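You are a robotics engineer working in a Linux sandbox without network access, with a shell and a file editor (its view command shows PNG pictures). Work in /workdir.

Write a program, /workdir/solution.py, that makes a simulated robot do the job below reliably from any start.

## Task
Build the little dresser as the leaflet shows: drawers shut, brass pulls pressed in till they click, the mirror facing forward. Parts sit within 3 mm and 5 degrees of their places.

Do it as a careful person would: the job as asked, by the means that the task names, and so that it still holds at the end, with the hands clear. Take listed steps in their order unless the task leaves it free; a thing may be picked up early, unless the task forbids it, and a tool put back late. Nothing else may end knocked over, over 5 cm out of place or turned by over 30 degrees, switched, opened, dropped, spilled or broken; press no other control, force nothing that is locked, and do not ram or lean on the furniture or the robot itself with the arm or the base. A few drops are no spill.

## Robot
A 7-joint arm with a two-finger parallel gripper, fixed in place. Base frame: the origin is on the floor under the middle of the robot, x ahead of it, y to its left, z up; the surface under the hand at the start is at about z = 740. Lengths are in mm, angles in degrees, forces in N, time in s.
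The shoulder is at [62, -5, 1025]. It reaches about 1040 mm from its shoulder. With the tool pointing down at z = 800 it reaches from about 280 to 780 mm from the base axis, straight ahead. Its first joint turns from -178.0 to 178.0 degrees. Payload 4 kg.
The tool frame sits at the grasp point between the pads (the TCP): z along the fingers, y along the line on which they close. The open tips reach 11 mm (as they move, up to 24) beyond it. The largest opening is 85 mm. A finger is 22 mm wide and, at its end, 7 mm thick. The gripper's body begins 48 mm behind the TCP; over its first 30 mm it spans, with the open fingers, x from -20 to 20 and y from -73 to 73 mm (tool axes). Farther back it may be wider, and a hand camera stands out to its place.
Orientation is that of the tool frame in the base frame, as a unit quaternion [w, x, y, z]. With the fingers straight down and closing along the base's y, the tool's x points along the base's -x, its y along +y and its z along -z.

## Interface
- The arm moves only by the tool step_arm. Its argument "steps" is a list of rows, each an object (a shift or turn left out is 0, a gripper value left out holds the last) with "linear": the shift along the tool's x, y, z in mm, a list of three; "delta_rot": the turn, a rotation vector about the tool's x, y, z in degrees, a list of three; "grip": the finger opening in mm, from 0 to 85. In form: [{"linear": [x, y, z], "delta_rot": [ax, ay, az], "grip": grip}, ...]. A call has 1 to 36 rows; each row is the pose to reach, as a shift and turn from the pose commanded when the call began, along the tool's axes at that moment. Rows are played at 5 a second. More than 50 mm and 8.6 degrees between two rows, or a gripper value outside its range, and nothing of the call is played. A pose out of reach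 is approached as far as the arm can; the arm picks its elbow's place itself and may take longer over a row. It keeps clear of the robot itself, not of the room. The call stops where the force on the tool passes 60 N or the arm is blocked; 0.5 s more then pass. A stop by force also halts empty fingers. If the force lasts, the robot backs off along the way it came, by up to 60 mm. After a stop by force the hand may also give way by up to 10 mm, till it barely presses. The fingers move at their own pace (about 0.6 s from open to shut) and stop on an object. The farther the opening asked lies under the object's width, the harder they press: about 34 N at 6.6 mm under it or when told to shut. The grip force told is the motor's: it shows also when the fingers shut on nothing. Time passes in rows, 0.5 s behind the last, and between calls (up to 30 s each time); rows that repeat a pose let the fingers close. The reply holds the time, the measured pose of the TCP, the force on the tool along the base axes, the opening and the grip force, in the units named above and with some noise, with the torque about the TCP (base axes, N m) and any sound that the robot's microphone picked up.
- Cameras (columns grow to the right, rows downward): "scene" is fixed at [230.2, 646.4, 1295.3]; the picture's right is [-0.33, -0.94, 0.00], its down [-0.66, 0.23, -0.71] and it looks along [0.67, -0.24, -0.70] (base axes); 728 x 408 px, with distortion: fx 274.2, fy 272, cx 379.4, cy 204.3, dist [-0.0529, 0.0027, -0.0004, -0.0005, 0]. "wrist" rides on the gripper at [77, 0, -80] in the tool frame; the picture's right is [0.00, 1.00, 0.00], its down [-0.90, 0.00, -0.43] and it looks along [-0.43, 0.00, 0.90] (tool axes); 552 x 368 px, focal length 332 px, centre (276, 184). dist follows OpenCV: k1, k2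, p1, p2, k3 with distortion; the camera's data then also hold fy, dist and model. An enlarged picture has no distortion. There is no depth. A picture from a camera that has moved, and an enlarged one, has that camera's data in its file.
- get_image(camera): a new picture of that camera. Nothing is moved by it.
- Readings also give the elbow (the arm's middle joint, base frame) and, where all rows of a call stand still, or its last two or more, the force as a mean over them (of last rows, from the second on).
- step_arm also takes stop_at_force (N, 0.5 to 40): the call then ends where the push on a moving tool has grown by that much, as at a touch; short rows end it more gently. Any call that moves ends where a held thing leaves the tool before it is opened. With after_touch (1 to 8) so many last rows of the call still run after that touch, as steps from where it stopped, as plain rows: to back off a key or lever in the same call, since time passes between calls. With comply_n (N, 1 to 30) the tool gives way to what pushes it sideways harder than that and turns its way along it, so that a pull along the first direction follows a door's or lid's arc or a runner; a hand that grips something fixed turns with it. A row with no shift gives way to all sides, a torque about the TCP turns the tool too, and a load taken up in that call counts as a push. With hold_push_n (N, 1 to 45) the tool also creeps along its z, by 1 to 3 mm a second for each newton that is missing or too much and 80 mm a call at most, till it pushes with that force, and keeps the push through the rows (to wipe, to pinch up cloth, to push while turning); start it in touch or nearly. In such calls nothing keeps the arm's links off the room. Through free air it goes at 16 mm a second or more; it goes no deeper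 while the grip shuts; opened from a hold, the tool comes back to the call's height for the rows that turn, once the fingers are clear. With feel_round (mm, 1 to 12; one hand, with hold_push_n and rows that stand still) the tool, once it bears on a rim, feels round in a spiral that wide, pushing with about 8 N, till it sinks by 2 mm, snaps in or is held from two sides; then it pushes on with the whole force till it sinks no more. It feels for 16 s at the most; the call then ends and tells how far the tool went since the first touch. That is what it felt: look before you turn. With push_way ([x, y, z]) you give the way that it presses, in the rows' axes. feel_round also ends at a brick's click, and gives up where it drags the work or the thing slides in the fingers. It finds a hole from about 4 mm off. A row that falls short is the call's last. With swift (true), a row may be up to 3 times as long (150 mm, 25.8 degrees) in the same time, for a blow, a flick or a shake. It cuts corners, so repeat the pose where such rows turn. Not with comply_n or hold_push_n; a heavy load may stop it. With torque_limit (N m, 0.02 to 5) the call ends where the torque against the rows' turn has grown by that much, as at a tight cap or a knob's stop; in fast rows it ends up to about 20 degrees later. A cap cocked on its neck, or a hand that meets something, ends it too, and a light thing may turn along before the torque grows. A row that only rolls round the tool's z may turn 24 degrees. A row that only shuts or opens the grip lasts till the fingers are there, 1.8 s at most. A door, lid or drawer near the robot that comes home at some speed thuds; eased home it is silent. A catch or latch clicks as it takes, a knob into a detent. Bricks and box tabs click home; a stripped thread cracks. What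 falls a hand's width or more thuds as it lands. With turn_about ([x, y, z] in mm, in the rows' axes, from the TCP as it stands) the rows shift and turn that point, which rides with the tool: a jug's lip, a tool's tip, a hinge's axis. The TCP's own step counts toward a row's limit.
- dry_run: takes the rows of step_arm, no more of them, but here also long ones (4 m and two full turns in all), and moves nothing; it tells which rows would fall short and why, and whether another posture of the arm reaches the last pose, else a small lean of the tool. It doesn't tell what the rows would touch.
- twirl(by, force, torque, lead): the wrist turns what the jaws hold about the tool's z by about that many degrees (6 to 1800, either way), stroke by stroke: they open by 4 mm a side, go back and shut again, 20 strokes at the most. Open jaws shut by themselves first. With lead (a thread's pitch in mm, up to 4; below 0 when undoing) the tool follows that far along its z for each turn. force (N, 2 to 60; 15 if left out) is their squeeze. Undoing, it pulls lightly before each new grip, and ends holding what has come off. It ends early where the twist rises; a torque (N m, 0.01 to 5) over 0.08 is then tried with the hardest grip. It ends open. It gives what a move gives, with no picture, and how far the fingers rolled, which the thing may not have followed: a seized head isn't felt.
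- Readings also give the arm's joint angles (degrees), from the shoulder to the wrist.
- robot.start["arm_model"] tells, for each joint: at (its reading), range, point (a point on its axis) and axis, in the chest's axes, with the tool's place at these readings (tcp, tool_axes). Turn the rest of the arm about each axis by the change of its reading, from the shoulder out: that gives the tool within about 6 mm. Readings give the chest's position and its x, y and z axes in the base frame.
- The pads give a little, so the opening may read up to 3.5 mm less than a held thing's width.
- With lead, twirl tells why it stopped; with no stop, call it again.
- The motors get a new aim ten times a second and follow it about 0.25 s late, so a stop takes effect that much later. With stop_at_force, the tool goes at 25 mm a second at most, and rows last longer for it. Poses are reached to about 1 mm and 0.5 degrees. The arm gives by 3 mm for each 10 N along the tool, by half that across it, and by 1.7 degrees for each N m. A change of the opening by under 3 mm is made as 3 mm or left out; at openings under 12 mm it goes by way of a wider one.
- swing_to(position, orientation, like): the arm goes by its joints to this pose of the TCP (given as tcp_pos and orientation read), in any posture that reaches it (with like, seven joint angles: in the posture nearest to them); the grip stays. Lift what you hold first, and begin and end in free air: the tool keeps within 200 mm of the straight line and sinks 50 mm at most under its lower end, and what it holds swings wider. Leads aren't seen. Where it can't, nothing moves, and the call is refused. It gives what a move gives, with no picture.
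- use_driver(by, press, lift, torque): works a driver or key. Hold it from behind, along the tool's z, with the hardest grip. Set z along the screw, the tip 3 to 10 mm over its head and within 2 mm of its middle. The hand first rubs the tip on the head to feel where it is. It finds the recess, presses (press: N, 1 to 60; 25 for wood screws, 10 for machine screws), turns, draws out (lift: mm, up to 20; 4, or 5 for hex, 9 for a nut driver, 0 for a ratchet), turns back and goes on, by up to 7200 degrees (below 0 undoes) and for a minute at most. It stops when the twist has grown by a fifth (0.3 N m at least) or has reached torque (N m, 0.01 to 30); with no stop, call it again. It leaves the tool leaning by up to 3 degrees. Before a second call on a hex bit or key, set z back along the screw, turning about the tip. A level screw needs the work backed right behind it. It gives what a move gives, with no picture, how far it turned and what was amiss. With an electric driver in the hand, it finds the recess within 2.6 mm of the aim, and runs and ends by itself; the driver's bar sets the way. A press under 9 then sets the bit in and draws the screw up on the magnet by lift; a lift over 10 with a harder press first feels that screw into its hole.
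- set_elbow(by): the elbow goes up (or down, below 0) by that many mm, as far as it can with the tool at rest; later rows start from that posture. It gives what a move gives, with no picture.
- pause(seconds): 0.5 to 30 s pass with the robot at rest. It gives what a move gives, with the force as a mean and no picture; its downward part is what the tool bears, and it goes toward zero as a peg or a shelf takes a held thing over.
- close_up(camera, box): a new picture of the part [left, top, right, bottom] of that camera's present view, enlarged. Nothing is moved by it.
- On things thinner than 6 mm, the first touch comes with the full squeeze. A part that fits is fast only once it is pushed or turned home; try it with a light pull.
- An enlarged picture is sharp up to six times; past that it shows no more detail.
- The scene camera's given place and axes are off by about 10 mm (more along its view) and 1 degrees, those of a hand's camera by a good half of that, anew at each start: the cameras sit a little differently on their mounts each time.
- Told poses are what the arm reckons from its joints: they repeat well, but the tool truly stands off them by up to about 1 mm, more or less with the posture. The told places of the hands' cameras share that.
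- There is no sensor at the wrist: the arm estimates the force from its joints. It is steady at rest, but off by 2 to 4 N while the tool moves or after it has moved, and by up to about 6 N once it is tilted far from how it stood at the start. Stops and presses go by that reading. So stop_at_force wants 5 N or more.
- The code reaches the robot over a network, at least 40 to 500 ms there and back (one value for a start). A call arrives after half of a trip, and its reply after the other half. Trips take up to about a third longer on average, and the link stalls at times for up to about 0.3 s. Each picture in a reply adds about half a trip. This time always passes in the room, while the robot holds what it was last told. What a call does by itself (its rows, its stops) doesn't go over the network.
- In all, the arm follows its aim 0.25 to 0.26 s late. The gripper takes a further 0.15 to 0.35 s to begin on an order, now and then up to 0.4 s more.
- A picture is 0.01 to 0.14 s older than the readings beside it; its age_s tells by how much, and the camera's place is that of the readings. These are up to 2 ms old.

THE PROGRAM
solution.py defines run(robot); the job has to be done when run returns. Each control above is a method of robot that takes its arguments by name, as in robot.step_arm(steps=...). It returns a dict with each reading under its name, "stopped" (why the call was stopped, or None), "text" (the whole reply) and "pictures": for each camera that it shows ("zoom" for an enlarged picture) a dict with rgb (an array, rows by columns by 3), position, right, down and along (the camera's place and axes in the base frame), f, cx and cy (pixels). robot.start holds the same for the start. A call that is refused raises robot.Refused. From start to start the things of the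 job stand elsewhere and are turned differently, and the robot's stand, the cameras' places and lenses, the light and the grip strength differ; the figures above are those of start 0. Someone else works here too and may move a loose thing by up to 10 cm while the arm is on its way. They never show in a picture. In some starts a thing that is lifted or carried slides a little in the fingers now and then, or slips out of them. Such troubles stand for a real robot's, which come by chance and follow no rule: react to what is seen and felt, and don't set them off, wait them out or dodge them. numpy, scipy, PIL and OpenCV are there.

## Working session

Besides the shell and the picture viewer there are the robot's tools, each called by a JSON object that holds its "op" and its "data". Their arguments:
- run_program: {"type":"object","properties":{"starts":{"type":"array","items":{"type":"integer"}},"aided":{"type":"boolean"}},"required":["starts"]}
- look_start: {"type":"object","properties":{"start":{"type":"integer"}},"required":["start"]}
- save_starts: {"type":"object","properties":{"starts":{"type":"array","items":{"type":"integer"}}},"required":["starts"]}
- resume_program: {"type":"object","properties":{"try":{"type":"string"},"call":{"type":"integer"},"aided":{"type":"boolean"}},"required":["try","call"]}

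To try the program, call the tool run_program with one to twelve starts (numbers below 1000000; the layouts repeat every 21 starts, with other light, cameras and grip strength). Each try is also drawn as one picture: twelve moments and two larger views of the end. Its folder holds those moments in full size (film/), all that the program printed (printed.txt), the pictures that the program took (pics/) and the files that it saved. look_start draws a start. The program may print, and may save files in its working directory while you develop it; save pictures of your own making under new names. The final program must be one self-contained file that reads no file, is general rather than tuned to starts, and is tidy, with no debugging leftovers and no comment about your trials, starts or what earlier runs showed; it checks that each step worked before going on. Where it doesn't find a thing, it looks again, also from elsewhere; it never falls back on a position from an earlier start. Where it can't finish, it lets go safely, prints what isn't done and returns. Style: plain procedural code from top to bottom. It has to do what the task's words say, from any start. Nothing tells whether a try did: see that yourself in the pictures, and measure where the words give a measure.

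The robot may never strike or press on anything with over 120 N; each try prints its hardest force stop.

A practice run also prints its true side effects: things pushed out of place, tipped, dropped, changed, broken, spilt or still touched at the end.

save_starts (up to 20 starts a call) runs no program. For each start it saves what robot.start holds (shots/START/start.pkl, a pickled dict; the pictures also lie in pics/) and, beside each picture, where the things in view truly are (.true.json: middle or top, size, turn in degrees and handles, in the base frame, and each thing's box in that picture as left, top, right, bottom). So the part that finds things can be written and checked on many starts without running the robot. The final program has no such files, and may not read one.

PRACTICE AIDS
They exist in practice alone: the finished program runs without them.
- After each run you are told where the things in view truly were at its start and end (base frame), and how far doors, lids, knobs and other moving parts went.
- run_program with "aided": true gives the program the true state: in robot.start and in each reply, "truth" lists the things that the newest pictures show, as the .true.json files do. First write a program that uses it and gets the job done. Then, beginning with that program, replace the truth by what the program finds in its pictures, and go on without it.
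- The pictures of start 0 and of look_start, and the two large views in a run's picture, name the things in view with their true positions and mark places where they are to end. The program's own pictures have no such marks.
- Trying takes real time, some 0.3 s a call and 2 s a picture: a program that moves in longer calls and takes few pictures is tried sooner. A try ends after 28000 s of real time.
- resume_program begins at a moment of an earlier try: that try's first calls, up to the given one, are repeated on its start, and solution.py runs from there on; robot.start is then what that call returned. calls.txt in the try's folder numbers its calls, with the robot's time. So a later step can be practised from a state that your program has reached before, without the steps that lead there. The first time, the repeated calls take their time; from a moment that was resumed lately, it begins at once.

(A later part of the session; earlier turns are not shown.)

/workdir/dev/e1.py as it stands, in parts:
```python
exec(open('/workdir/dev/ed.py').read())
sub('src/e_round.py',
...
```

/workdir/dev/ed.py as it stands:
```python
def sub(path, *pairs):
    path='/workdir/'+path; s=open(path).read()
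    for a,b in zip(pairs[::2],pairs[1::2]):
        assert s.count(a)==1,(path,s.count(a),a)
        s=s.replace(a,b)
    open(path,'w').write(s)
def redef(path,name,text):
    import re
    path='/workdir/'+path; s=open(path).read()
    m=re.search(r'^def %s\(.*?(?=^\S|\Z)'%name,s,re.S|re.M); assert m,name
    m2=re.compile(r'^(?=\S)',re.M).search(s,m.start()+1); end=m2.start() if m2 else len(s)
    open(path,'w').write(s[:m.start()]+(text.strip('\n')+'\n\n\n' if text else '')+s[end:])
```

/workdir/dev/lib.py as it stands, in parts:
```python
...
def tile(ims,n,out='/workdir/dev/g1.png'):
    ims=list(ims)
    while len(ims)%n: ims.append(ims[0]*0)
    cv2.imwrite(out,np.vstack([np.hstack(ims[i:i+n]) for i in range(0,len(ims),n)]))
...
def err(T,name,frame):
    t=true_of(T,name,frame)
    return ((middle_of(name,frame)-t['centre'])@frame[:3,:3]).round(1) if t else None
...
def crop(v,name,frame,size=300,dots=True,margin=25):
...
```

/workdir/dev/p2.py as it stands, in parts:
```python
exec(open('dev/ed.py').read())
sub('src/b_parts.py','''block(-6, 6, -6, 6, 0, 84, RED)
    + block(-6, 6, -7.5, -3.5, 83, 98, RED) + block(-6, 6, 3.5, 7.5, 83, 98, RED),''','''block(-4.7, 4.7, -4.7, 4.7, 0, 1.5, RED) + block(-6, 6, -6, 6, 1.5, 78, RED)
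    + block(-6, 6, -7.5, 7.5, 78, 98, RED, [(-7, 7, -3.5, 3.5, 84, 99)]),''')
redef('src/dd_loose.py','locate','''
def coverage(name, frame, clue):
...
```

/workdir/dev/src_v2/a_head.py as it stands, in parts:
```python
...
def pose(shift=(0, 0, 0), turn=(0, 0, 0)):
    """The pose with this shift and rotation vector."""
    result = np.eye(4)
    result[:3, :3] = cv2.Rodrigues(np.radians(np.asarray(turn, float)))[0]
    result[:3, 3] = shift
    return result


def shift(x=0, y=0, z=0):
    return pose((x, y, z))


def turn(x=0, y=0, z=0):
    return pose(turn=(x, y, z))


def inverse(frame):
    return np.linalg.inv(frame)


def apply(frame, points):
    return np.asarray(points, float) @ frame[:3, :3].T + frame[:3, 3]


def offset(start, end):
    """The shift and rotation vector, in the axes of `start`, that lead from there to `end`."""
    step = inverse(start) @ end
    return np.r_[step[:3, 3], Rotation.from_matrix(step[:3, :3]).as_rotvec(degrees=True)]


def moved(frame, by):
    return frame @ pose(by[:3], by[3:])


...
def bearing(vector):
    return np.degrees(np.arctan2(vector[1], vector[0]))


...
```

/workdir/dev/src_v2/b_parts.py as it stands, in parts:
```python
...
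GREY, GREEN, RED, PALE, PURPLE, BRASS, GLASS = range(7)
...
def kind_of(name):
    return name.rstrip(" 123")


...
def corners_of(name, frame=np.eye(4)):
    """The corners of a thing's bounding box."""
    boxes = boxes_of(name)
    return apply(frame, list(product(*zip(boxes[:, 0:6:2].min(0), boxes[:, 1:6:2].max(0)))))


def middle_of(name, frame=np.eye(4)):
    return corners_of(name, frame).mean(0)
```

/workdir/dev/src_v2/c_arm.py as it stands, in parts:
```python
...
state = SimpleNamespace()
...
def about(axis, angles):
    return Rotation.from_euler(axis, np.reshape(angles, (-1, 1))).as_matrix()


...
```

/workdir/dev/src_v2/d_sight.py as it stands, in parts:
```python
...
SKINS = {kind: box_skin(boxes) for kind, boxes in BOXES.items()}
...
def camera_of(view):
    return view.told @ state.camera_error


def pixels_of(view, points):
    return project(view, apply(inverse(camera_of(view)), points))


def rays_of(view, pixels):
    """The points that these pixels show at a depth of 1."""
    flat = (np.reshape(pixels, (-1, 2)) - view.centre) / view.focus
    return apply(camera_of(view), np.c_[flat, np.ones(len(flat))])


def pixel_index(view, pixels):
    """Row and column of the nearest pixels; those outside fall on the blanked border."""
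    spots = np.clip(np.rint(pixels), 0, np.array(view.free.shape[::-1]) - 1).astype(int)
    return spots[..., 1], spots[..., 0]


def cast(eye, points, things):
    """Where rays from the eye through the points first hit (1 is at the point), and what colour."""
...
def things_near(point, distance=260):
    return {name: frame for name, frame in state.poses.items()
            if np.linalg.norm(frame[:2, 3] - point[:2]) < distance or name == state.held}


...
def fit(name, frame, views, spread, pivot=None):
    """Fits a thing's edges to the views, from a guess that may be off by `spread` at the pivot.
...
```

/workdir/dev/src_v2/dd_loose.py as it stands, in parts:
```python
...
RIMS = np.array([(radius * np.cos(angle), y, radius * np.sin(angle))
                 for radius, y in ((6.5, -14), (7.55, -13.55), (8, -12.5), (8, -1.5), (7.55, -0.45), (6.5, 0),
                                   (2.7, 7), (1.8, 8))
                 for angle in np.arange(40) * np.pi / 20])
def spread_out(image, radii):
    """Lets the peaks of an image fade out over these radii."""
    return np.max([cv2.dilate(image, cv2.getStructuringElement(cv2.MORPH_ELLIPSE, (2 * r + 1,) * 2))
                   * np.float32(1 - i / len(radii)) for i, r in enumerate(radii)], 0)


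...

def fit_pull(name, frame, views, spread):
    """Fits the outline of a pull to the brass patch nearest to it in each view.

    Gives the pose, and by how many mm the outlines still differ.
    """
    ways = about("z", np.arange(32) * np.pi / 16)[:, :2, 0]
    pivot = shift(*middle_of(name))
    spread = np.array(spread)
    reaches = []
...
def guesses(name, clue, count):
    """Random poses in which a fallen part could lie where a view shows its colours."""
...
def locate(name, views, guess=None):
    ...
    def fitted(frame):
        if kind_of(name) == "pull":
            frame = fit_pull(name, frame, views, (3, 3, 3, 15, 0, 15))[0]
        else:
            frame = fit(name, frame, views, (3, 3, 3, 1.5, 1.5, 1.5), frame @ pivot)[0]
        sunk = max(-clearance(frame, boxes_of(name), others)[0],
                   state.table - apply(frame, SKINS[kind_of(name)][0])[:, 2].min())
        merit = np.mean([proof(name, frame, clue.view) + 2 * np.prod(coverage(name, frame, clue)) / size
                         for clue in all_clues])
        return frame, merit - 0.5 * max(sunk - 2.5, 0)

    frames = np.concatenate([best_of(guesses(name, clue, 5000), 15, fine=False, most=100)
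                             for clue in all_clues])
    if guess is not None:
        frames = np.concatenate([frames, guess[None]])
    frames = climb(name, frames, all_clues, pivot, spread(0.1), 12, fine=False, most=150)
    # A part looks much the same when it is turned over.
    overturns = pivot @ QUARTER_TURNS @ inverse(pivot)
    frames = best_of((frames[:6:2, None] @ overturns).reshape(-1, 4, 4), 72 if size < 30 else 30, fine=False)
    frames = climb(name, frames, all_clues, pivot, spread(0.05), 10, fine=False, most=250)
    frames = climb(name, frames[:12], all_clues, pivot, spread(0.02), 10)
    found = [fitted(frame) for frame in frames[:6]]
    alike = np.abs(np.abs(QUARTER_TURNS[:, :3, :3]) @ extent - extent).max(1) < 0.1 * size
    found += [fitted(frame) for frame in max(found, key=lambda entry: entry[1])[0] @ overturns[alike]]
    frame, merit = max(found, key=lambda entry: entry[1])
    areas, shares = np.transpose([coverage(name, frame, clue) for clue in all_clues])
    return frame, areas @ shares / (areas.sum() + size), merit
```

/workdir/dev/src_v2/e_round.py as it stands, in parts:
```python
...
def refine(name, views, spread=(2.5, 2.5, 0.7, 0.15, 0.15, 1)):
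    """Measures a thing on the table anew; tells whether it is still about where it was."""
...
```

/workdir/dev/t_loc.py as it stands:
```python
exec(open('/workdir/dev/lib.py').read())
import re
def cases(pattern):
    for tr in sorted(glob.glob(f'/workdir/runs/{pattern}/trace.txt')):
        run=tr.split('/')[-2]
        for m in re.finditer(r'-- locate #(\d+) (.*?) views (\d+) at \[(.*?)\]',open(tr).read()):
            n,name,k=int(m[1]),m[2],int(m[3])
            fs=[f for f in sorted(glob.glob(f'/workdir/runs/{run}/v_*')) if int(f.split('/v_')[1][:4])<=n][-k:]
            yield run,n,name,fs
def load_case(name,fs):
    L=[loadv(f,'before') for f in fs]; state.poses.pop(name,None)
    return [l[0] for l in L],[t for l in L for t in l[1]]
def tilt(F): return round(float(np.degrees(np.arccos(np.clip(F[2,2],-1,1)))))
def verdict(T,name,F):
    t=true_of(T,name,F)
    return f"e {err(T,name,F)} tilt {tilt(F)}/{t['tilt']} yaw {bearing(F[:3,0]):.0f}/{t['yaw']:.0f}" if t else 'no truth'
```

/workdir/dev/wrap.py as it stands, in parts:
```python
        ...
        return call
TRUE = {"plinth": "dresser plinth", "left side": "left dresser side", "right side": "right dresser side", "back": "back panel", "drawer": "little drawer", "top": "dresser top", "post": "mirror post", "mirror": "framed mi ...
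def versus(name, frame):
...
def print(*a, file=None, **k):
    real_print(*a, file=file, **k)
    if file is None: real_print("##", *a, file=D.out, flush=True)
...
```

```bash
cd /workdir && export OMP_NUM_THREADS=1 && python3 - <<'E'
exec(open('dev/ed.py').read())
P='src/dd_loose.py'
redef(P,'clues','''
def backdrop(name, view):
    """By pixel, how far off the known things apart from this one are, and their colours near it."""
    things = {other: frame for other, frame in state.poses.items() if other != name}
    height, width = view.free.shape
    grid = np.stack(np.meshgrid(np.arange(1.5, width, 4), np.arange(1.5, height, 4)), 2)
    depth, colour = (cv2.resize(np.float32(found).reshape(grid.shape[:2]), (width, height),
                                interpolation=cv2.INTER_NEAREST)
                     for found in cast(camera_of(view)[:3, 3], rays_of(view, grid), things))
    return depth, cv2.dilate(np.float32(colour[..., None] == np.arange(GLASS)), np.ones((7, 7)))


def patches(name, view):
    """The patches in a part's colours that no other known thing accounts for.

    Each has its pixels, and the place and area that it has if it lies on the known things.
    """
    depth, expected = backdrop(name, view)
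    colours = view.colours[..., :GLASS] * (1 - expected) * view.free[..., None]
    own = np.setdiff1d(SKINS[kind_of(name)][2], GLASS)
    mask = np.uint8(colours[..., np.union1d(own, PALE)].sum(2) > 0.5)
    count, labels = cv2.connectedComponents(cv2.morphologyEx(mask, cv2.MORPH_OPEN, np.ones((3, 3))))
    eye = camera_of(view)[:3, 3]
    found = []
    for label in range(1, count):
        at = np.nonzero(labels == label)
        pixels, distance = np.column_stack(at[::-1]), np.median(depth[at]) - 8
        if colours[at][:, own].sum(1).mean() > 0.4:
            found.append(SimpleNamespace(pixels=pixels, area=len(pixels) * (distance / view.focus) ** 2,
                                         place=eye + distance * (rays_of(view, pixels.mean(0))[0] - eye)))
    return [patch for patch in found if 0.1 < patch.area / bulk_of(name) < 2.5]


def clues(name, view):
    """What a view shows that the known things, apart from this one, do not account for.

    `colours` tells by pixel and colour how much a surface there would explain, `edges` does so
    by pixel and direction, coarsely and finely, and `depth` tells how far off the known things are.
    """
    things = {other: frame for other, frame in state.poses.items() if other != name}
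    depth, expected = backdrop(name, view)
    colours = view.colours - (view.colours[..., :GLASS] * expected).max(2, keepdims=True)
    colours[..., GLASS] = 0
    colours[~view.free] = 0

    explained = np.zeros(view.free.shape, np.uint8)
    for lines in filter(None, (edge_lines(other, things, view, 5) for other in things)):
        explained[pixel_index(view, lines.pixels)] = 1
    explained = cv2.dilate(explained, np.ones((6, 6), np.uint8))[..., None]
    gx, gy = view.slopes
    across = np.stack([np.linalg.norm(gy * np.cos(angle) - gx * np.sin(angle), axis=2)
                       for angle in np.float32(np.arange(8) * np.pi / 8)], 2)
    strength = across ** 5 / ((gx ** 2 + gy ** 2).sum(2, keepdims=True) ** 2 + 1e-9)
    evidence = strength / (strength + 0.06)
    colours -= 1.5 * explained * evidence.max(2, keepdims=True)
    evidence *= 1 - np.float32(0.7) * explained
    edges = [(spread_out(evidence, radii) - 0.2) * view.free[..., None]
             for radii in ((1, 3, 5, 8), (0, 1, 2))]
    return SimpleNamespace(view=view, colours=colours, edges=edges,
                           depth=cv2.dilate(depth, np.ones((5, 5))))
''')
sub('src/b_parts.py','''def middle_of(name, frame=np.eye(4)):
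    return corners_of(name, frame).mean(0)
''','''def middle_of(name, frame=np.eye(4)):
    return corners_of(name, frame).mean(0)


def bulk_of(name):
    """The area of the largest face of a thing's bounding box."""
    return np.sort(np.ptp(corners_of(name), axis=0))[1:].prod()
''')
E
cat > dev/t2.py <<'E'
exec(open('/workdir/dev/t_loc.py').read())
ims=[]; seen=set()
for run,n,name,fs in cases('024_*'):
    if len(fs)>=10 and (run,len(fs)) not in seen:
        seen.add((run,len(fs)))
        views,T=load_case(name,fs)
        print(run,n,name,[t['centre'] for t in T if t['name']=='brass pull'][:3])
        for who in (name,'post 9','back'):
            for v in views:
                ps=patches(who if who!='post 9' else 'post 1',v) 
                if ps: print('   ',who,*[f"{p.place.round()} {p.area:.0f}" for p in ps])
E
python3 dev/t2.py 2>&1 | cut -c1-200 | head -90
```

```text
024_start105 472 pull 3 [[535.0, 207.0, 783.0], [535.0, 205.0, 825.0], [535.0, 206.0, 867.0]]
    pull 3 [640. 388. 753.] 38
    pull 3 [553. 224. 746.] 61
    post 9 [ 637. -189.  747.] 819
    post 9 [ 619. -228.  747.] 408
    post 9 [ 608. -225.  763.] 632
    post 9 [226. 719. 747.] 1756
    post 9 [644. 896. 744.] 208
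    post 9 [756. 895. 744.] 320
    post 9 [800. 101. 952.] 403 [794.  70. 943.] 415 [753. 183. 870.] 1676
    post 9 [ 798. -116.  942.] 2250 [800.  92. 953.] 409 [795.  62. 943.] 418
    back [602. 580. 816.] 3226
    back [613. 574. 811.] 6113
    back [ 393. -993.  742.] 3037
024_start105 512 pull 3 [[535.0, 207.0, 783.0], [535.0, 205.0, 825.0], [535.0, 206.0, 867.0]]
    pull 3 [550. 294. 746.] 247
    post 9 [ 634. -193.  747.] 674
    post 9 [ 619. -231.  747.] 438
    post 9 [ 607. -222.  763.] 575
    post 9 [224. 743. 747.] 2172
    post 9 [761. 893. 744.] 234
    post 9 [800. 101. 953.] 401 [795.  70. 943.] 424 [753. 183. 870.] 1663
    post 9 [ 798. -115.  942.] 2226 [800.  93. 953.] 399 [795.  62. 943.] 406 [753. 176. 870.] 1688
    back [604. 580. 816.] 3506
    back [612. 574. 812.] 6075
    back [ 364. -991.  744.] 4399
024_start114 493 pull 2 [[521.0, -10.0, 783.0], [598.0, -158.0, 755.0], [592.0, -198.0, 755.0]]
    pull 2 [ 595. -159.  756.] 372
    pull 2 [ 596. -158.  756.] 333
    pull 2 [ 595. -157.  758.] 372
    pull 2 [635. 276. 755.] 41 [475. 280. 755.] 68
    pull 2 [511. 279. 754.] 38
    pull 2 [799. -43. 900.] 127
    pull 2 [800. -48. 900.] 154 [ 595. -158.  756.] 325
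    post 9 [538. 700. 745.] 1145
    post 9 [826.  10. 950.] 472 [818. -18. 934.] 250 [780.  95. 866.] 1856
    post 9 [ 821. -206.  936.] 2433 [826.   5. 949.] 434 [821. -25. 939.] 442 [780.  90. 866.] 1798 [ 701. -435.  745.] 1117
    post 9 [ 721. -395.  745.] 1000
    back [557. 336. 820.] 2928
    back [198. 560. 746.] 2355
    back [199. 729. 746.] 3456
024_start114 535 pull 2 [[521.0, -10.0, 783.0], [598.0, -158.0, 755.0], [592.0, -198.0, 755.0]]
    pull 2 [ 595. -158.  756.] 348
    pull 2 [ 595. -158.  755.] 329 [569. 153. 755.] 57
    pull 2 [471. 284. 754.] 35 [ 595. -158.  756.] 362
    pull 2 [466. 281. 761.] 36
    pull 2 [799. -43. 901.] 141
    pull 2 [800. -48. 900.] 149
    post 9 [ 318. -736.  746.] 789
    post 9 [826.  10. 949.] 473 [818. -18. 935.] 278 [780.  94. 866.] 1846
    post 9 [ 822. -206.  936.] 2417 [826.   6. 949.] 425 [821. -25. 939.] 433 [780.  91. 866.] 1768 [ 700. -438.  745.] 1118
    post 9 [ 717. -400.  746.] 920
    back [556. 337. 820.] 2856
    back [205. 700. 746.] 2324
```

```bash
cd /workdir && export OMP_NUM_THREADS=1 && cat > dev/t2.py <<'E'
exec(open('/workdir/dev/t_loc.py').read())
ims=[]
for run,n,name,fs in cases('024_start105'):
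    if n==472:
        views,T=load_case(name,fs)
        for v in views:
            im=np.uint8(255*(v.rgb[:,:,::-1]/255)**.7)
            for who,c in (('post 1',(0,0,255)),('back',(255,0,0))):
                for p in patches(who,v):
                    cv2.polylines(im,[cv2.convexHull(p.pixels.astype(np.int32))],True,c,2)
            ims.append(im)
tile(ims[:9],3)
E
python3 dev/t2.py; cat dev/o1.txt | wc -l
```

```text
46
```

View /workdir/dev/g1.png

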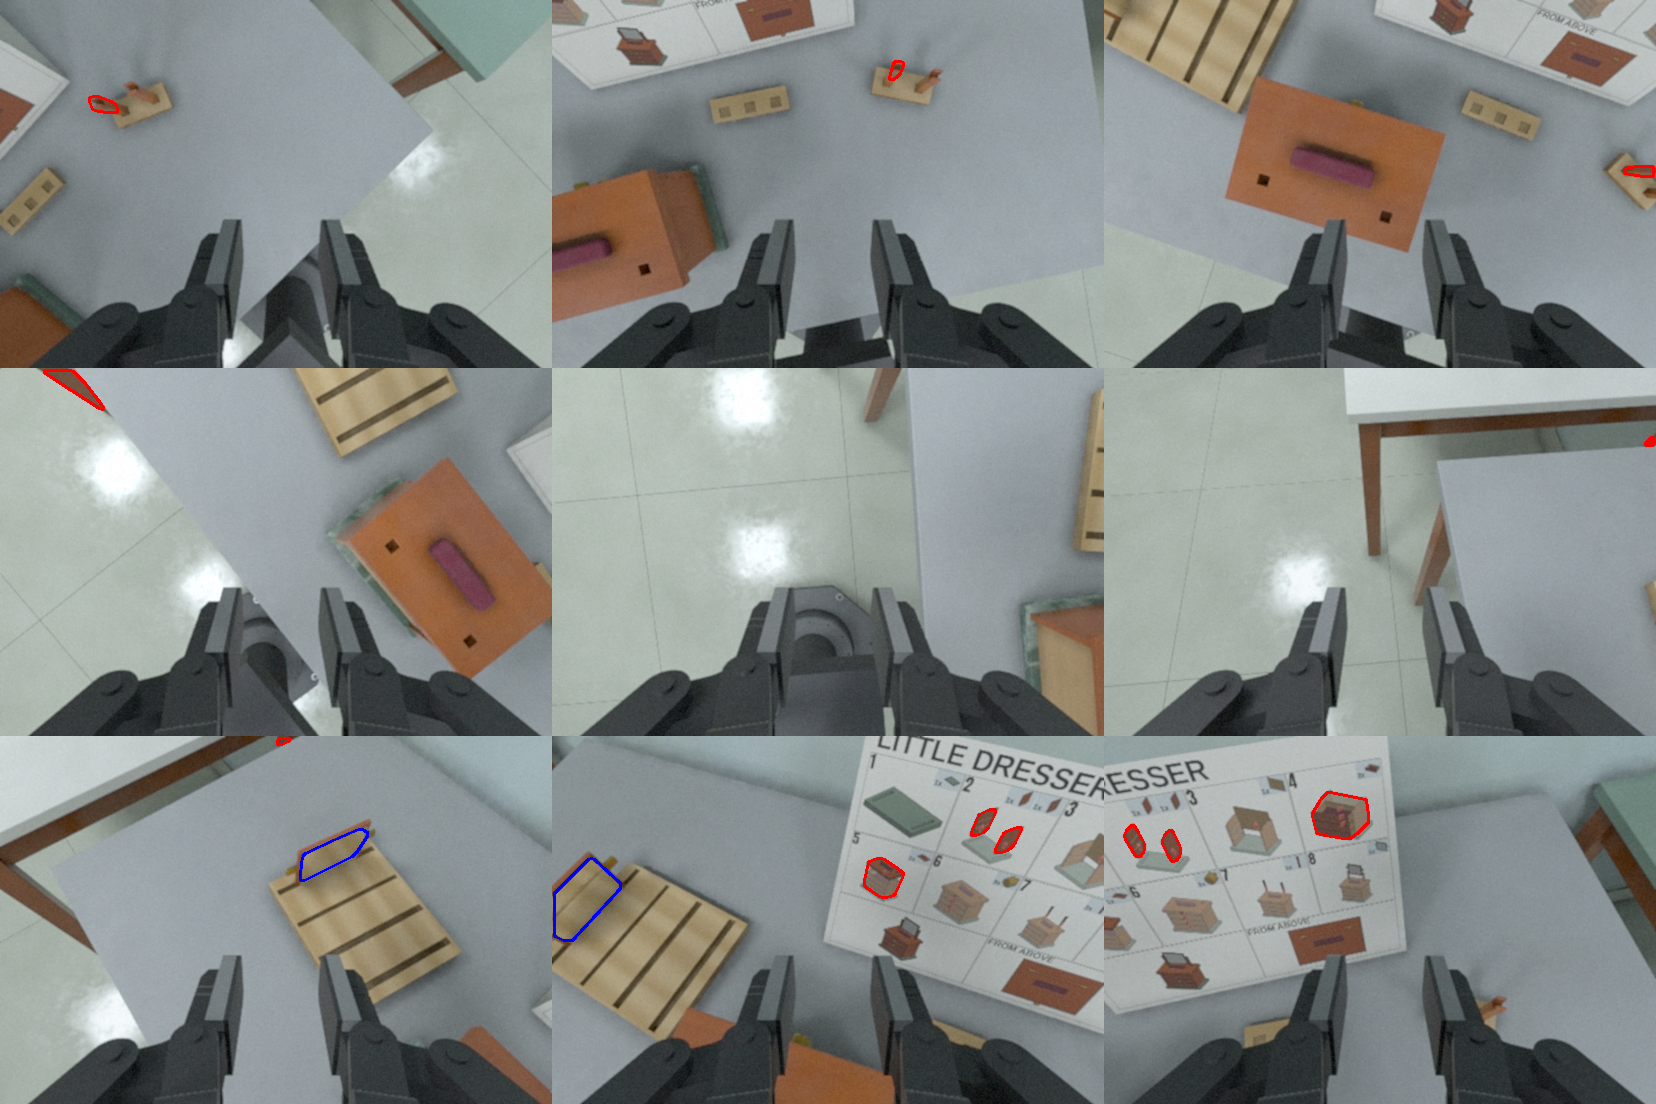

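```bash
cd /workdir && export OMP_NUM_THREADS=1 && python3 - <<'E'
exec(open('dev/ed.py').read())
P='src/dd_loose.py'
redef(P,'fit_pull','''
def fit_pull(name, starts, views, spread):
    """Fits the outline of a pull to the brass patch nearest to it in each view, from some guesses.

    Gives the pose, and by how many mm the outlines still differ.
    """
    ways = about("z", np.arange(32) * np.pi / 16)[:, :2, 0]
    pivot, middle = shift(*middle_of(name)), middle_of(name, starts[0])
    screens = {other: frame for other, frame in things_near(middle).items() if other != name}
    outlines = []
    for view in views:
        scale = view.focus / np.linalg.norm(middle - view.told[:3, 3])
        gap, pixels = min(((np.linalg.norm(patch.pixels - pixels_of(view, middle), axis=1).min() / scale,
                            patch.pixels) for patch in patches(name, view)),
                          key=lambda entry: entry[0], default=(np.inf, None))
        if gap < 15:
            outlines.append((view, scale, (pixels @ ways.T).max(0) + 0.4))
    if not outlines:
        return starts[0], np.inf

    def pose_for(x, start):
        return start @ moved(pivot, x * spread) @ inverse(pivot)

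    def misses(x, start, shown):
        rims = apply(pose_for(x, start), RIMS)
        return np.concatenate([((pixels_of(view, rims[seen]) @ ways.T).max(0) - reach) / scale
                               for (view, scale, reach), seen in zip(outlines, shown)] + [0.15 * x])

    def fitted(start, hiding):
        rims = apply(shift(z=0.7) @ start, RIMS)
        hits = [cast(camera_of(view)[:3, 3], rims, screens)[0] for view, _, _ in outlines]
        result = least_squares(misses, np.zeros(6), loss="soft_l1", f_scale=0.2, ftol=1e-4,
                               args=(start, [hit >= (min(hit.max(), 1) if hiding else 0) for hit in hits]))
        return pose_for(result.x, start), np.abs(result.fun[:-6]).mean()

    best = sorted((fitted(start, False) for start in starts), key=lambda entry: entry[1])
    return min((fitted(frame, True) for frame, _ in best[:4]), key=lambda entry: entry[1])


def settled(name, frame):
    """A pull's pose, made exact if it about lies flat or stands on its face on a known surface."""
    head = apply(frame, (0, -7, 0))
    things = {other: place for other, place in things_near(head).items() if other != name}
    ground = max(head[2] - cast(head, head[None] - (0, 0, 1), things)[0][0], state.table)
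    for tilt, height in ((0, 8), (90, 7)):
        exact = pose((*head[:2], ground + height), (0, 0, bearing(frame[:3, 1]) - 90)) @ turn(x=tilt)
        if exact[:3, 1] @ frame[:3, 1] > 0.96 and abs(head[2] - ground - height) < 2.5:
            return exact @ shift(y=7)
    return frame


def locate_pull(name, views):
    """The pose in which the views best show a pull, however it lies, and how convincing that is."""
    found = [(view, patches(name, view)) for view in views]
    if not any(some for _, some in found):
        return None, 0
    spots = np.concatenate([patch.place + np.outer(np.linspace(0, 0.5, 80), view.told[:3, 3] - patch.place)
                            for view, some in found for patch in some])
    votes = -0.002 * spots[:, 2]
    for view, some in found:
        scale = view.focus / np.linalg.norm(spots - view.told[:3, 3], axis=1)
        votes += np.max([min(patch.area / 250, 1) / (1 + np.sum(
            (pixels_of(view, spots) - patch.pixels.mean(0)) ** 2, 1) / (5 * scale) ** 2)
            for patch in some] + [0 * votes], 0)
    starts = [pose(spots[votes.argmax()], (0, 0, yaw)) @ turn(x=tilt) @ shift(y=5)
              for tilt, step in ((0, 45), (-40, 90), (90, 360)) for yaw in range(0, 360, step)]
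    frame, miss = fit_pull(name, starts, views, (3, 3, 3, 25, 0, 25))
    return settled(name, frame), 1 - miss
''')
sub(P,'''        if kind_of(name) == "pull":
            frame = fit_pull(name, frame, views, (3, 3, 3, 15, 0, 15))[0]
        else:
            frame = fit(name, frame, views, (3, 3, 3, 1.5, 1.5, 1.5), frame @ pivot)[0]
''','''        frame = fit(name, frame, views, (3, 3, 3, 1.5, 1.5, 1.5), frame @ pivot)[0]
''','72 if size < 30 else 30, fine','30, fine')
E
cat > dev/t2.py <<'E'
exec(open('/workdir/dev/t_loc.py').read())
ims=[]; seen={}
for run,n,name,fs in cases('02[34]_*'):
    if 'pull' in name and len(fs)<10:
        seen[run]=seen.get(run,0)+1
        if seen[run]>(3 if run[-3:] in('105','114') else 99): continue
        views,T=load_case(name,fs); t=time.time()
        F,q=locate_pull(name,views)
        print(run,n,name,len(fs),'d%.0f'%np.mean([np.linalg.norm(v.told[:3,3]-F[:3,3]) for v in views]) if F is not None else None,f'{q:.2f}',F is not None and (F[:3,3].round(1),'axis up %.0f'%np.degrees(np.arcsin(F[2,1])),verdict(T,name,F)),f'{time.time()-t:.1f}s',flush=True)
        if F is not None:
            v=views[0]; im=crop(v,name,F,160,False,12)
            p=pixels_of(v,corners_of(name,F)); c=(p.min(0)+p.max(0))/2; h=np.ptp(p,axis=0).max()/2+12; k=80/h
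            cv2.polylines(im,[cv2.convexHull(np.int32((pixels_of(v,apply(F,RIMS))-c)*k+80))],True,(255,255,0),1)
            ims.append(im)
tile(ims,10)
E
python3 dev/t2.py 2>&1 | cut -c1-200
```

```text
024_start105 409 pull 3 2 d292 -0.16 (array([540.2, 207.1, 861.3]), 'axis up -58', 'e [ 4.2 -0.9 -6.2] tilt 62/90 yaw 69/93') 0.9s
024_start105 423 pull 3 4 d231 -0.32 (array([543.9, 206.8, 870. ]), 'axis up 61', 'e [-3.   3.9 -5.7] tilt 67/90 yaw -112/93') 1.7s
024_start105 437 pull 3 3 d347 -0.23 (array([527.7, 196.1, 831.4]), 'axis up -63', 'e [ 5.3 -4.  12. ] tilt 63/90 yaw 168/93') 1.2s
024_start106 392 pull 1 3 d389 0.66 (array([ 622.8, -186.4,  748. ]), 'axis up 0', 'e [ 0.3 -1.2  0. ] tilt 0/90 yaw -95/84') 1.3s
024_start106 408 pull 1 3 d162 0.67 (array([ 623.2, -186.7,  748. ]), 'axis up 0', 'e [ 0.5 -0.7  0. ] tilt 0/90 yaw -95/84') 1.2s
024_start106 462 pull 1 3 d392 0.54 (array([ 563.1, -232.3,  748. ]), 'axis up 0', 'e [1.4 0.9 0. ] tilt 0/90 yaw 128/130') 1.3s
024_start106 480 pull 1 4 d162 0.75 (array([ 563.6, -232.5,  748. ]), 'axis up 0', 'e [1.1 0.6 0. ] tilt 0/90 yaw 130/130') 1.6s
024_start106 514 pull 1 3 d392 0.67 (array([ 517.1, -251.4,  748. ]), 'axis up 0', 'e [-0.6  1.6  0. ] tilt 0/90 yaw 31/30') 1.2s
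024_start106 530 pull 1 4 d162 0.82 (array([ 517.4, -251.7,  748. ]), 'axis up 0', 'e [-0.6  1.2  0. ] tilt 0/90 yaw 30/30') 1.4s
024_start106 579 pull 1 3 d397 0.70 (array([ 612.6, -179.6,  740.1]), 'axis up -87', 'e [-0.1  7.9  1.5] tilt 91/180 yaw 93/88') 1.2s
024_start106 595 pull 1 3 d172 0.67 (array([ 612.6, -179.5,  739.3]), 'axis up -87', 'e [ 0.5  8.8 -0.8] tilt 93/180 yaw -90/88') 1.2s
024_start106 641 pull 1 3 d396 0.66 (array([ 589.4, -163.5,  748. ]), 'axis up 0', 'e [-1.   2.2  0. ] tilt 0/90 yaw 51/49') 1.2s
024_start106 658 pull 1 3 d162 0.79 (array([ 590.3, -163.5,  748. ]), 'axis up 0', 'e [-0.5  1.4  0. ] tilt 0/90 yaw 49/49') 1.3s
024_start106 771 pull 2 3 d389 0.63 (array([ 565.6, -213.1,  748. ]), 'axis up 0', 'e [ 1.3 -0.2  0. ] tilt 0/90 yaw -163/19') 1.2s
024_start106 788 pull 2 4 d162 0.73 (array([ 566. , -212.9,  748. ]), 'axis up 0', 'e [ 0.9 -0.2  0. ] tilt 0/90 yaw -162/19') 1.6s
024_start106 822 pull 2 3 d394 0.69 (array([ 584.5, -167. ,  748. ]), 'axis up 0', 'e [-0.8 -0.1  0. ] tilt 0/90 yaw -6/174') 1.3s
024_start106 835 pull 2 3 d162 0.66 (array([ 584.8, -167.6,  748. ]), 'axis up 0', 'e [-0.5 -0.6  0. ] tilt 0/90 yaw -7/174') 1.2s
024_start106 914 pull 3 3 d412 0.64 (array([ 542.4, -349.5,  740.6]), 'axis up -85', 'e [-1.   7.3  1. ] tilt 95/180 yaw 45/54') 1.2s
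024_start106 934 pull 3 4 d173 0.71 (array([ 542.1, -349.6,  739.1]), 'axis up -87', 'e [ 0.1  8.9 -0.6] tilt 91/180 yaw -93/54') 1.5s
024_start107 391 pull 2 3 d391 0.61 (array([439.3, 356.5, 748. ]), 'axis up 0', 'e [ 0.3 -0.2  0. ] tilt 0/90 yaw 107/103') 1.2s
024_start107 409 pull 2 4 d161 0.81 (array([439.3, 356.7, 748. ]), 'axis up 0', 'e [ 0.3 -0.4  0. ] tilt 0/90 yaw 103/103') 1.6s
024_start110 310 pull 1 3 d391 0.69 (array([ 538.2, -164. ,  748. ]), 'axis up 0', 'e [ 0.2 -1.   0. ] tilt 0/90 yaw -1/0') 1.2s
024_start110 325 pull 1 4 d162 0.81 (array([ 538.2, -163.9,  748. ]), 'axis up 0', 'e [ 0.2 -0.9  0. ] tilt 0/90 yaw -0/0') 1.6s
024_start114 458 pull 2 3 d385 0.55 (array([ 600.3, -158.8,  755.5]), 'axis up 0', 'e [ 0.5 -0.6  0.5] tilt 0/90 yaw -98/-99') 1.2s
024_start114 548 pull 2 3 d385 0.50 (array([ 600.2, -158.8,  755.5]), 'axis up 0', 'e [ 0.6 -0.7  0.5] tilt 0/90 yaw -95/-99') 1.2s
024_start114 638 pull 2 3 d385 0.55 (array([ 600.5, -158.9,  755.5]), 'axis up 0', 'e [ 0.6 -0.4  0.5] tilt 0/90 yaw -97/-99') 1.2s
024_start115 372 pull 3 3 d229 -1.02 (array([582.4, 333.2, 946.8]), 'axis up 45', 'e [ 24.5  82.  193.1] tilt 50/90 yaw 35/-37') 4.3s
024_start115 387 pull 3 4 None 0.00 False 0.5s
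024_start116 361 pull 1 3 d385 0.51 (array([690. ,  -1. , 756.1]), 'axis up 0', 'e [ 0.9 -1.8  1.1] tilt 0/90 yaw -98/-100') 1.1s
024_start116 377 pull 1 4 d160 0.77 (array([691.1,  -0.7, 756.1]), 'axis up 0', 'e [ 0.4 -0.8  1.1] tilt 0/90 yaw -100/-100') 1.5s
```

```bash
cd /workdir && export OMP_NUM_THREADS=1 && cat > dev/t2.py <<'E'
exec(open('/workdir/dev/t_loc.py').read())
ims=[]; ms=[]
for run,n,name,fs in list(cases('024_start115'))+list(cases('024_start105'))[:1]:
    views,T=load_case(name,fs)
    ts=[t for t in T if t['name']=='brass pull']; c=np.array(min(ts,key=lambda t:np.linalg.norm(t['centre']-state.lost[name]))['centre'])
    print(c,state.lost,{k:v[:3,3].round() for k,v in state.poses.items() if 'pull' in k}, [t['centre'] for t in T if 'knob' in t['name']][:1])
    for v in views:
        F=shift(*c); ims.append(crop(v,name,F,180,False,25))
        depth,ex=backdrop(name,v); col=v.colours[...,:GLASS]*(1-ex); rgb=v.rgb
        v.rgb=np.uint8(255*np.stack([col[...,BRASS],col[...,PALE],ex[...,BRASS]],2).clip(0,1)); ms.append(crop(v,name,F,180,False,25))
tile(ims+ms,len(ims))
E
python3 dev/t2.py 2>&1 | cut -c1-300
```

```text
[557. 421. 755.] {'pull 3': array([548.43, 411.62, 774.91])} {'pull holder': array([520., 439., 740.]), 'pull 1': array([325., 359., 782.]), 'pull 2': array([325., 358., 824.])} [[525.0, 445.0, 746.0]]
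[557. 421. 755.] {'pull 3': array([548.43, 411.62, 774.91])} {'pull holder': array([520., 439., 740.]), 'pull 1': array([325., 359., 782.]), 'pull 2': array([325., 358., 824.])} [[525.0, 445.0, 746.0]]
[535. 206. 867.] {'pull 3': array([534.45, 206.79, 865.95])} {'pull holder': array([616.,   6., 740.]), 'pull 1': array([531., 207., 781.]), 'pull 2': array([532., 205., 824.])} [[616.0, 4.0, 746.0]]
```

View /workdir/dev/g1.png

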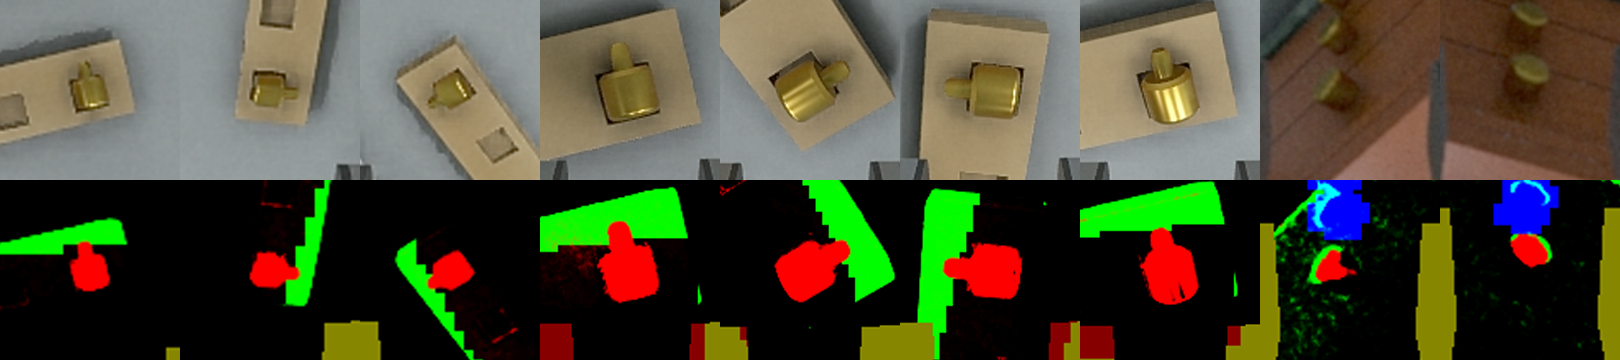

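```bash
cd /workdir && awk '/== pull 3/,/== post/' runs/024_start115/trace.txt | head -16 | cut -c1-190; awk '/== pull 1/,/== post/' runs/024_start116/trace.txt | head -48 | cut -c1-190; cat dev/o1.txt | wc -l
```

```text
== pull 3 from call 345, real 1370 s
-- plan #345 pull 3 -42 w22.0 tool [  7.  -3.  23.   0. 176.   0.] rest None [517. 302. 748.] tilt 0 5s
 #346 take g60 at [354.0, 323.9, 915.3] F [-1  0 -2] w 59.8  
 v351 pull holder refine 0.93/113 0.2 -0.0 0.4 0.0 -0.0 0.0 e 1.1 0.1 0.4 -0.1
   brass 1.00
 v351 pull 3 True e 0.8 0.8 0.4 -0.1
 #352 take g36.0 at [549.0, 409.8, 854.2] F [ 0  1 -1] w 35.6  
 #353 take [ 0.1  0.2 55.4] at [551.3, 407.6, 798.3] F [-1  0  0] w 35.6  
 #354 take [-0.  0. 20.] at [552.9, 406.2, 778.5] F [0 1 0] w 35.6  
 #355 take g0 at [553.0, 406.3, 778.7] F [0 1 0] w 22.0  
!#356 take [ -2.1   0.  -29.9] at [553.1, 406.7, 798.2] F [ 0  0 -2] w 0.0 stopped in row 6: the held thing left the tool 
## At the pull 3: the pull 3 slipped out of the fingers.
-- recover #356 lost ['pull 3'] held None
 #357 withdraw g30 at [553.0, 406.6, 798.1] F [ 0  0 -2] w 29.9  
 #358 withdraw [ -0.  -0. -50.] at [551.6, 409.0, 848.5] F [-1 -1 -2] w 29.9  
-- locate #372 pull 3 views 3 at [556. 417. 758.] tilt 78 share 0.21 merit 1.6 e 0.6 4.1 -3.8 26.4 15s
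== pull 1 from call 277, real 1336 s
-- plan #277 pull 1 -45 w22.0 tool [  7.  -3.  23.   0. 176.   0.] rest None [628. 125. 748.] tilt 0 5s
 #278 take g60 at [406.8, 156.2, 1012.2] F [ 0  0 -1] w 60.5  
 v283 pull holder refine 0.94/115 0.8 1.1 1.1 0.0 -0.1 0.1 e -0.1 -1.2 1.1 -0.1
   brass 1.00
 v283 pull 1 True e -0.1 -1.4 1.1 -0.1
 #284 take g36.0 at [671.3, -1.3, 853.3] F [0 1 0] w 36.4  
 #285 take [-0.8  1.6 53.8] at [672.5, -6.1, 799.7] F [0 1 0] w 36.4  
 #286 take [-0. -0. 20.] at [673.2, -7.0, 779.8] F [0 1 0] w 36.4  
 #287 take g0 at [673.8, -6.8, 781.8] F [0 1 3] w 14.4  
 #288 take g36.0 at [672.9, -7.3, 780.0] F [0 2 0] w 35.6  
 #289 take [  0.   0. -75.] at [673.4, -1.9, 854.2] F [-1  1  0] w 35.6  
## At the pull 1: the fingers missed the pull 1.
-- recover #289 lost [] held None
 #290 withdraw g35.6 at [673.4, -2.0, 854.1] F [-1  1  0] w 35.6  
 v297 plinth refine 0.85/600 -0.1 0.9 0.1 0.1 0.1 0.1 e 1.5 0.3 1.1 0.5
-- plan #297 pull 1 -45 w22.0 tool [  7.  -3.  23.   0. 176.   0.] rest None [628. 125. 748.] tilt 0 5s
 #298 take g60 at [396.3, 288.9, 1074.1] F [-1  0  1] w 59.6  
 v302 pull holder refine 0.95/106 -0.2 2.5 1.1 0.0 -0.1 -2.6 e 0.7 -0.6 1.1 0.2
   brass 0.97
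 v302 pull 1 True e 0.9 -2.0 1.1 0.2
 #303 take g36.0 at [673.2, -2.5, 854.1] F [0 0 1] w 35.6  
 #304 take [ 0.4  4.1 54.6] at [676.6, -6.0, 799.8] F [-2  1  1] w 35.6  
 #305 take [ 0. -0. 20.] at [676.8, -7.0, 779.9] F [-2  0  2] w 35.6  
!#306 take g0 at [677.4, -7.1, 782.2] F [-2  1  5] w 14.4  
 #307 take g36.0 at [676.3, -7.2, 780.0] F [-1  0  1] w 36.0  
 #308 take [ -0.  -0. -75.] at [676.7, -1.5, 854.9] F [-1  1  0] w 36.0  
## At the pull 1: the fingers missed the pull 1.
-- recover #308 lost [] held None
 #309 withdraw g36.0 at [676.6, -1.6, 854.6] F [-1  0  0] w 36.0  
 v316 plinth refine 0.89/603 0.1 0.2 0.6 0.2 0.0 -0.0 e 1.6 0.5 1.6 0.4
-- plan #316 pull 1 -45 w22.0 tool [  7.  -3.  23.   0. 176.   0.] rest None [628. 125. 748.] tilt 0 5s
 #317 take g60 at [396.9, 287.4, 1072.8] F [-1  0  0] w 59.9  
 v321 pull holder refine 0.93/105 -0.3 1.9 1.2 -0.0 -0.1 -2.7 e 0.5 -0.7 1.2 -0.4
   brass 0.96
 v321 pull 1 True e 1.0 -2.1 1.1 -0.4
 #322 take g36.0 at [676.5, -2.1, 854.4] F [0 1 0] w 36.0  
 #323 take [ 0.7  4.2 55. ] at [680.6, -5.6, 799.7] F [-1  1  1] w 36.0  
 #324 take [ 0. -0. 20.] at [680.4, -6.4, 779.3] F [0 0 1] w 36.0  
!#325 take g0 at [681.2, -6.3, 782.2] F [-1  1  5] w 14.4  
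 #326 take g36.0 at [680.4, -6.5, 779.0] F [-1  1  1] w 36.0  
 #327 take [  0.  -0. -75.] at [681.1, -2.0, 854.5] F [-1  1  0] w 36.0  
## At the pull 1: the fingers missed the pull 1.
-- recover #327 lost [] held None
 #328 withdraw g36.0 at [681.1, -2.0, 854.4] F [-1  1  0] w 36.0  
 v335 plinth refine 0.83/604 -0.2 -0.3 0.2 0.1 0.1 0.0 e 1.3 0.2 1.2 0.5
-- plan #335 pull 1 -45 w22.0 tool [  7.  -3.  23.   0. 176.   0.] rest None [628. 125. 748.] tilt 0 5s
 #336 take g60 at [396.8, 287.1, 1073.3] F [ 0  0 -1] w 59.9  
81
```

```bash
cd /workdir && export OMP_NUM_THREADS=1 && python3 - <<'E'
exec(open('dev/ed.py').read())
P='src/dd_loose.py'
redef(P,'patches','''
def patches(name, view):
    """The patches in a part's colours that no other known thing accounts for.

    Each has its pixels, and the place and area that it has if it lies on the known things.
    """
    depth, expected = backdrop(name, view)
    colours = view.colours[..., :GLASS] * (1 - expected) * view.free[..., None]
    own = colours[..., np.setdiff1d(SKINS[kind_of(name)][2], GLASS)].sum(2)
    core = cv2.morphologyEx(np.uint8(own > 0.5), cv2.MORPH_OPEN, np.ones((3, 3)))
    # At its rim a patch blends with the ground and looks pale.
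    count, labels = cv2.connectedComponents(cv2.dilate(core, np.ones((3, 3))) & (own + colours[..., PALE] > 0.5))
    eye = camera_of(view)[:3, 3]
    found = []
    for label in range(1, count):
        at = np.nonzero(labels == label)
        pixels, distance = np.column_stack(at[::-1]), np.median(depth[at]) - 8
        found.append(SimpleNamespace(pixels=pixels, area=len(pixels) * (distance / view.focus) ** 2,
                                     place=eye + distance * (rays_of(view, pixels.mean(0))[0] - eye)))
    return [patch for patch in found if 0.1 < patch.area / bulk_of(name) < 2.5]
''')
sub(P,'if exact[:3, 1] @ frame[:3, 1] > 0.96','if abs(exact[:3, 1] @ frame[:3, 1]) > 0.96',
 '((0, 45), (-40, 90), (90, 360))','((0, 45), (45, 90), (90, 360))')
E
cat > dev/t2.py <<'E'
exec(open('/workdir/dev/t_loc.py').read())
ims=[]; seen={}
for run,n,name,fs in cases('02[34]_*'):
    if 'pull' in name and len(fs)<10:
        seen[run]=seen.get(run,0)+1
        if seen[run]>(1 if run[-3:] in('105','114') else 99): continue
        views,T=load_case(name,fs); t=time.time()
        if np.linalg.norm(state.poses['pull holder'][:3,3]-state.lost[name])<120:
            a=state.poses['pull holder']; print('   refine',refine('pull holder',views,(5,5,0.5,0.1,0.1,4)),offset(a,state.poses['pull holder']),err(T,'pull holder',state.poses['pull holder']))
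        F,q=locate_pull(name,views)
        print(run,n,name,len(fs),'d%.0f'%np.mean([np.linalg.norm(v.told[:3,3]-F[:3,3]) for v in views]) if F is not None else None,f'{q:.2f}',F is not None and (F[:3,3].round(1),'axis up %.0f'%np.degrees(np.arcsin(F[2,1])),verdict(T,name,F)),f'{time.time()-t:.1f}s',flush=True)
        if F is not None:
            v=views[0]; im=crop(v,name,F,160,False,12)
            p=pixels_of(v,corners_of(name,F)); c=(p.min(0)+p.max(0))/2; h=np.ptp(p,axis=0).max()/2+12; k=80/h
            cv2.polylines(im,[cv2.convexHull(np.int32((pixels_of(v,apply(F,RIMS))-c)*k+80))],True,(255,255,0),1)
            ims.append(im)
tile(ims,10)
E
python3 dev/t2.py 2>&1 | cut -c1-200
```

```text
024_start105 409 pull 3 2 d294 -0.43 (array([539.1, 210.3, 860. ]), 'axis up -56', 'e [ 7.1  2.6 -1. ] tilt 60/90 yaw 26/93') 0.9s
024_start106 392 pull 1 3 d389 0.57 (array([ 622.5, -186.3,  748. ]), 'axis up 0', 'e [ 0.2 -1.5  0. ] tilt 0/90 yaw -94/84') 1.2s
024_start106 408 pull 1 3 d162 0.70 (array([ 623.1, -186.6,  748. ]), 'axis up 0', 'e [ 0.5 -0.8  0. ] tilt 0/90 yaw -95/84') 1.2s
024_start106 462 pull 1 3 d392 0.45 (array([ 563.2, -232.1,  748. ]), 'axis up 0', 'e [1.4 0.7 0. ] tilt 0/90 yaw 128/130') 1.2s
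024_start106 480 pull 1 4 d162 0.73 (array([ 563.6, -232.4,  748. ]), 'axis up 0', 'e [1.1 0.6 0. ] tilt 0/90 yaw 130/130') 1.5s
024_start106 514 pull 1 3 d388 0.23 (array([ 518.3, -252.4,  752.1]), 'axis up 51', 'e [-0.5  2.1 -0.4] tilt 68/90 yaw 68/30') 1.1s
024_start106 530 pull 1 4 d162 0.74 (array([ 517.2, -251.6,  748. ]), 'axis up 0', 'e [-0.6  1.3  0. ] tilt 0/90 yaw 31/30') 1.5s
024_start106 579 pull 1 3 d384 0.68 (array([ 612.5, -179.3,  754. ]), 'axis up 90', 'e [-1.5 -0.   0.5] tilt 90/180 yaw -6/88') 1.2s
024_start106 595 pull 1 3 d159 0.63 (array([ 612.9, -179.5,  754. ]), 'axis up 90', 'e [-1.2  0.  -0.1] tilt 90/180 yaw 28/88') 1.2s
   refine True [ 0.33  0.64 -0.34 -0.01 -0.    0.58] [ 0.1 -1.7 -0.4]
024_start106 641 pull 1 3 d396 0.52 (array([ 589.4, -163.3,  748. ]), 'axis up 0', 'e [-1.   2.2  0. ] tilt 0/90 yaw 49/49') 1.4s
   refine True [ 1.05  1.63 -0.55 -0.01  0.09  0.66] [ 0.9 -0.8 -0.6]
024_start106 658 pull 1 3 d162 0.76 (array([ 590.2, -163.7,  748. ]), 'axis up 0', 'e [-0.7  1.4  0. ] tilt 0/90 yaw 50/49') 1.5s
024_start106 771 pull 2 3 d392 0.43 (array([ 566. , -211.6,  745. ]), 'axis up -43', 'e [ 0.9  0.1 -1.1] tilt 44/90 yaw -161/19') 1.3s
024_start106 788 pull 2 4 d162 0.71 (array([ 566., -213.,  748.]), 'axis up 0', 'e [ 1.  -0.2  0. ] tilt 0/90 yaw -161/19') 1.6s
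   refine True [ 0.48  0.15  0.04  0.01 -0.01 -0.  ] [ 0.3 -1.4 -0.3]
024_start106 822 pull 2 3 d394 0.56 (array([ 584.4, -167.2,  748. ]), 'axis up 0', 'e [-0.9 -0.3  0. ] tilt 0/90 yaw -5/174') 1.3s
   refine True [ 1.26  0.44 -0.08 -0.02  0.09  0.57] [ 1.1 -1.2 -0.4]
024_start106 835 pull 2 3 d162 0.61 (array([ 584.7, -167.5,  748. ]), 'axis up 0', 'e [-0.6 -0.5  0. ] tilt 0/90 yaw -7/174') 1.4s
024_start106 914 pull 3 3 d400 0.56 (array([ 541.9, -349.1,  754. ]), 'axis up 90', 'e [ 0.9 -0.   0.7] tilt 90/180 yaw -138/54') 1.1s
024_start106 934 pull 3 4 d159 0.68 (array([ 542.4, -349.3,  754. ]), 'axis up 90', 'e [-0.7  0.  -0. ] tilt 90/180 yaw 24/54') 1.4s
024_start107 391 pull 2 3 d394 0.46 (array([439.5, 356.2, 744.8]), 'axis up -26', 'e [-0.5  0.8 -1.7] tilt 32/90 yaw 118/103') 1.3s
024_start107 409 pull 2 4 d161 0.77 (array([439.3, 356.7, 748. ]), 'axis up 0', 'e [ 0.3 -0.3  0. ] tilt 0/90 yaw 103/103') 1.5s
024_start110 310 pull 1 3 d391 0.54 (array([ 538.3, -164.1,  748. ]), 'axis up 0', 'e [ 0.3 -1.1  0. ] tilt 0/90 yaw -1/0') 1.2s
024_start110 325 pull 1 4 d162 0.82 (array([ 538.2, -163.9,  748. ]), 'axis up 0', 'e [ 0.2 -0.9  0. ] tilt 0/90 yaw -0/0') 1.6s
024_start114 458 pull 2 3 d385 0.52 (array([ 600.3, -158.9,  755.5]), 'axis up 0', 'e [ 0.6 -0.6  0.5] tilt 0/90 yaw -98/-99') 1.2s
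   refine True [ 0.2   8.29  0.24 -0.01  0.01  7.86] [0.7 0.5 0.6]
024_start115 372 pull 3 3 d386 0.63 (array([560. , 423. , 755.6]), 'axis up 0', 'e [1.4 0.4 0.6] tilt 0/90 yaw -35/-37') 1.4s
   refine True [0.05 8.41 0.06 0.06 0.07 7.91] [0.5 0.7 0.5]
024_start115 387 pull 3 4 d163 0.75 (array([560.4, 423.2, 755.4]), 'axis up 0', 'e [1.4 0.8 0.4] tilt 0/90 yaw -37/-37') 2.0s
   refine True [ 0.35  0.88 -0.57  0.01  0.07 -2.14] [ 1.  -1.6  0.6]
024_start116 361 pull 1 3 d385 0.53 (array([690.2,  -1.3, 755.6]), 'axis up 0', 'e [ 1.1 -1.6  0.6] tilt 0/90 yaw -100/-100') 1.3s
   refine True [-0.21  1.65 -0.49 -0.06 -0.11 -2.02] [ 0.4 -0.9  0.7]
024_start116 377 pull 1 4 d160 0.77 (array([691.1,  -0.8, 755.6]), 'axis up 0', 'e [ 0.4 -0.8  0.6] tilt 0/90 yaw -100/-100') 1.8s
```

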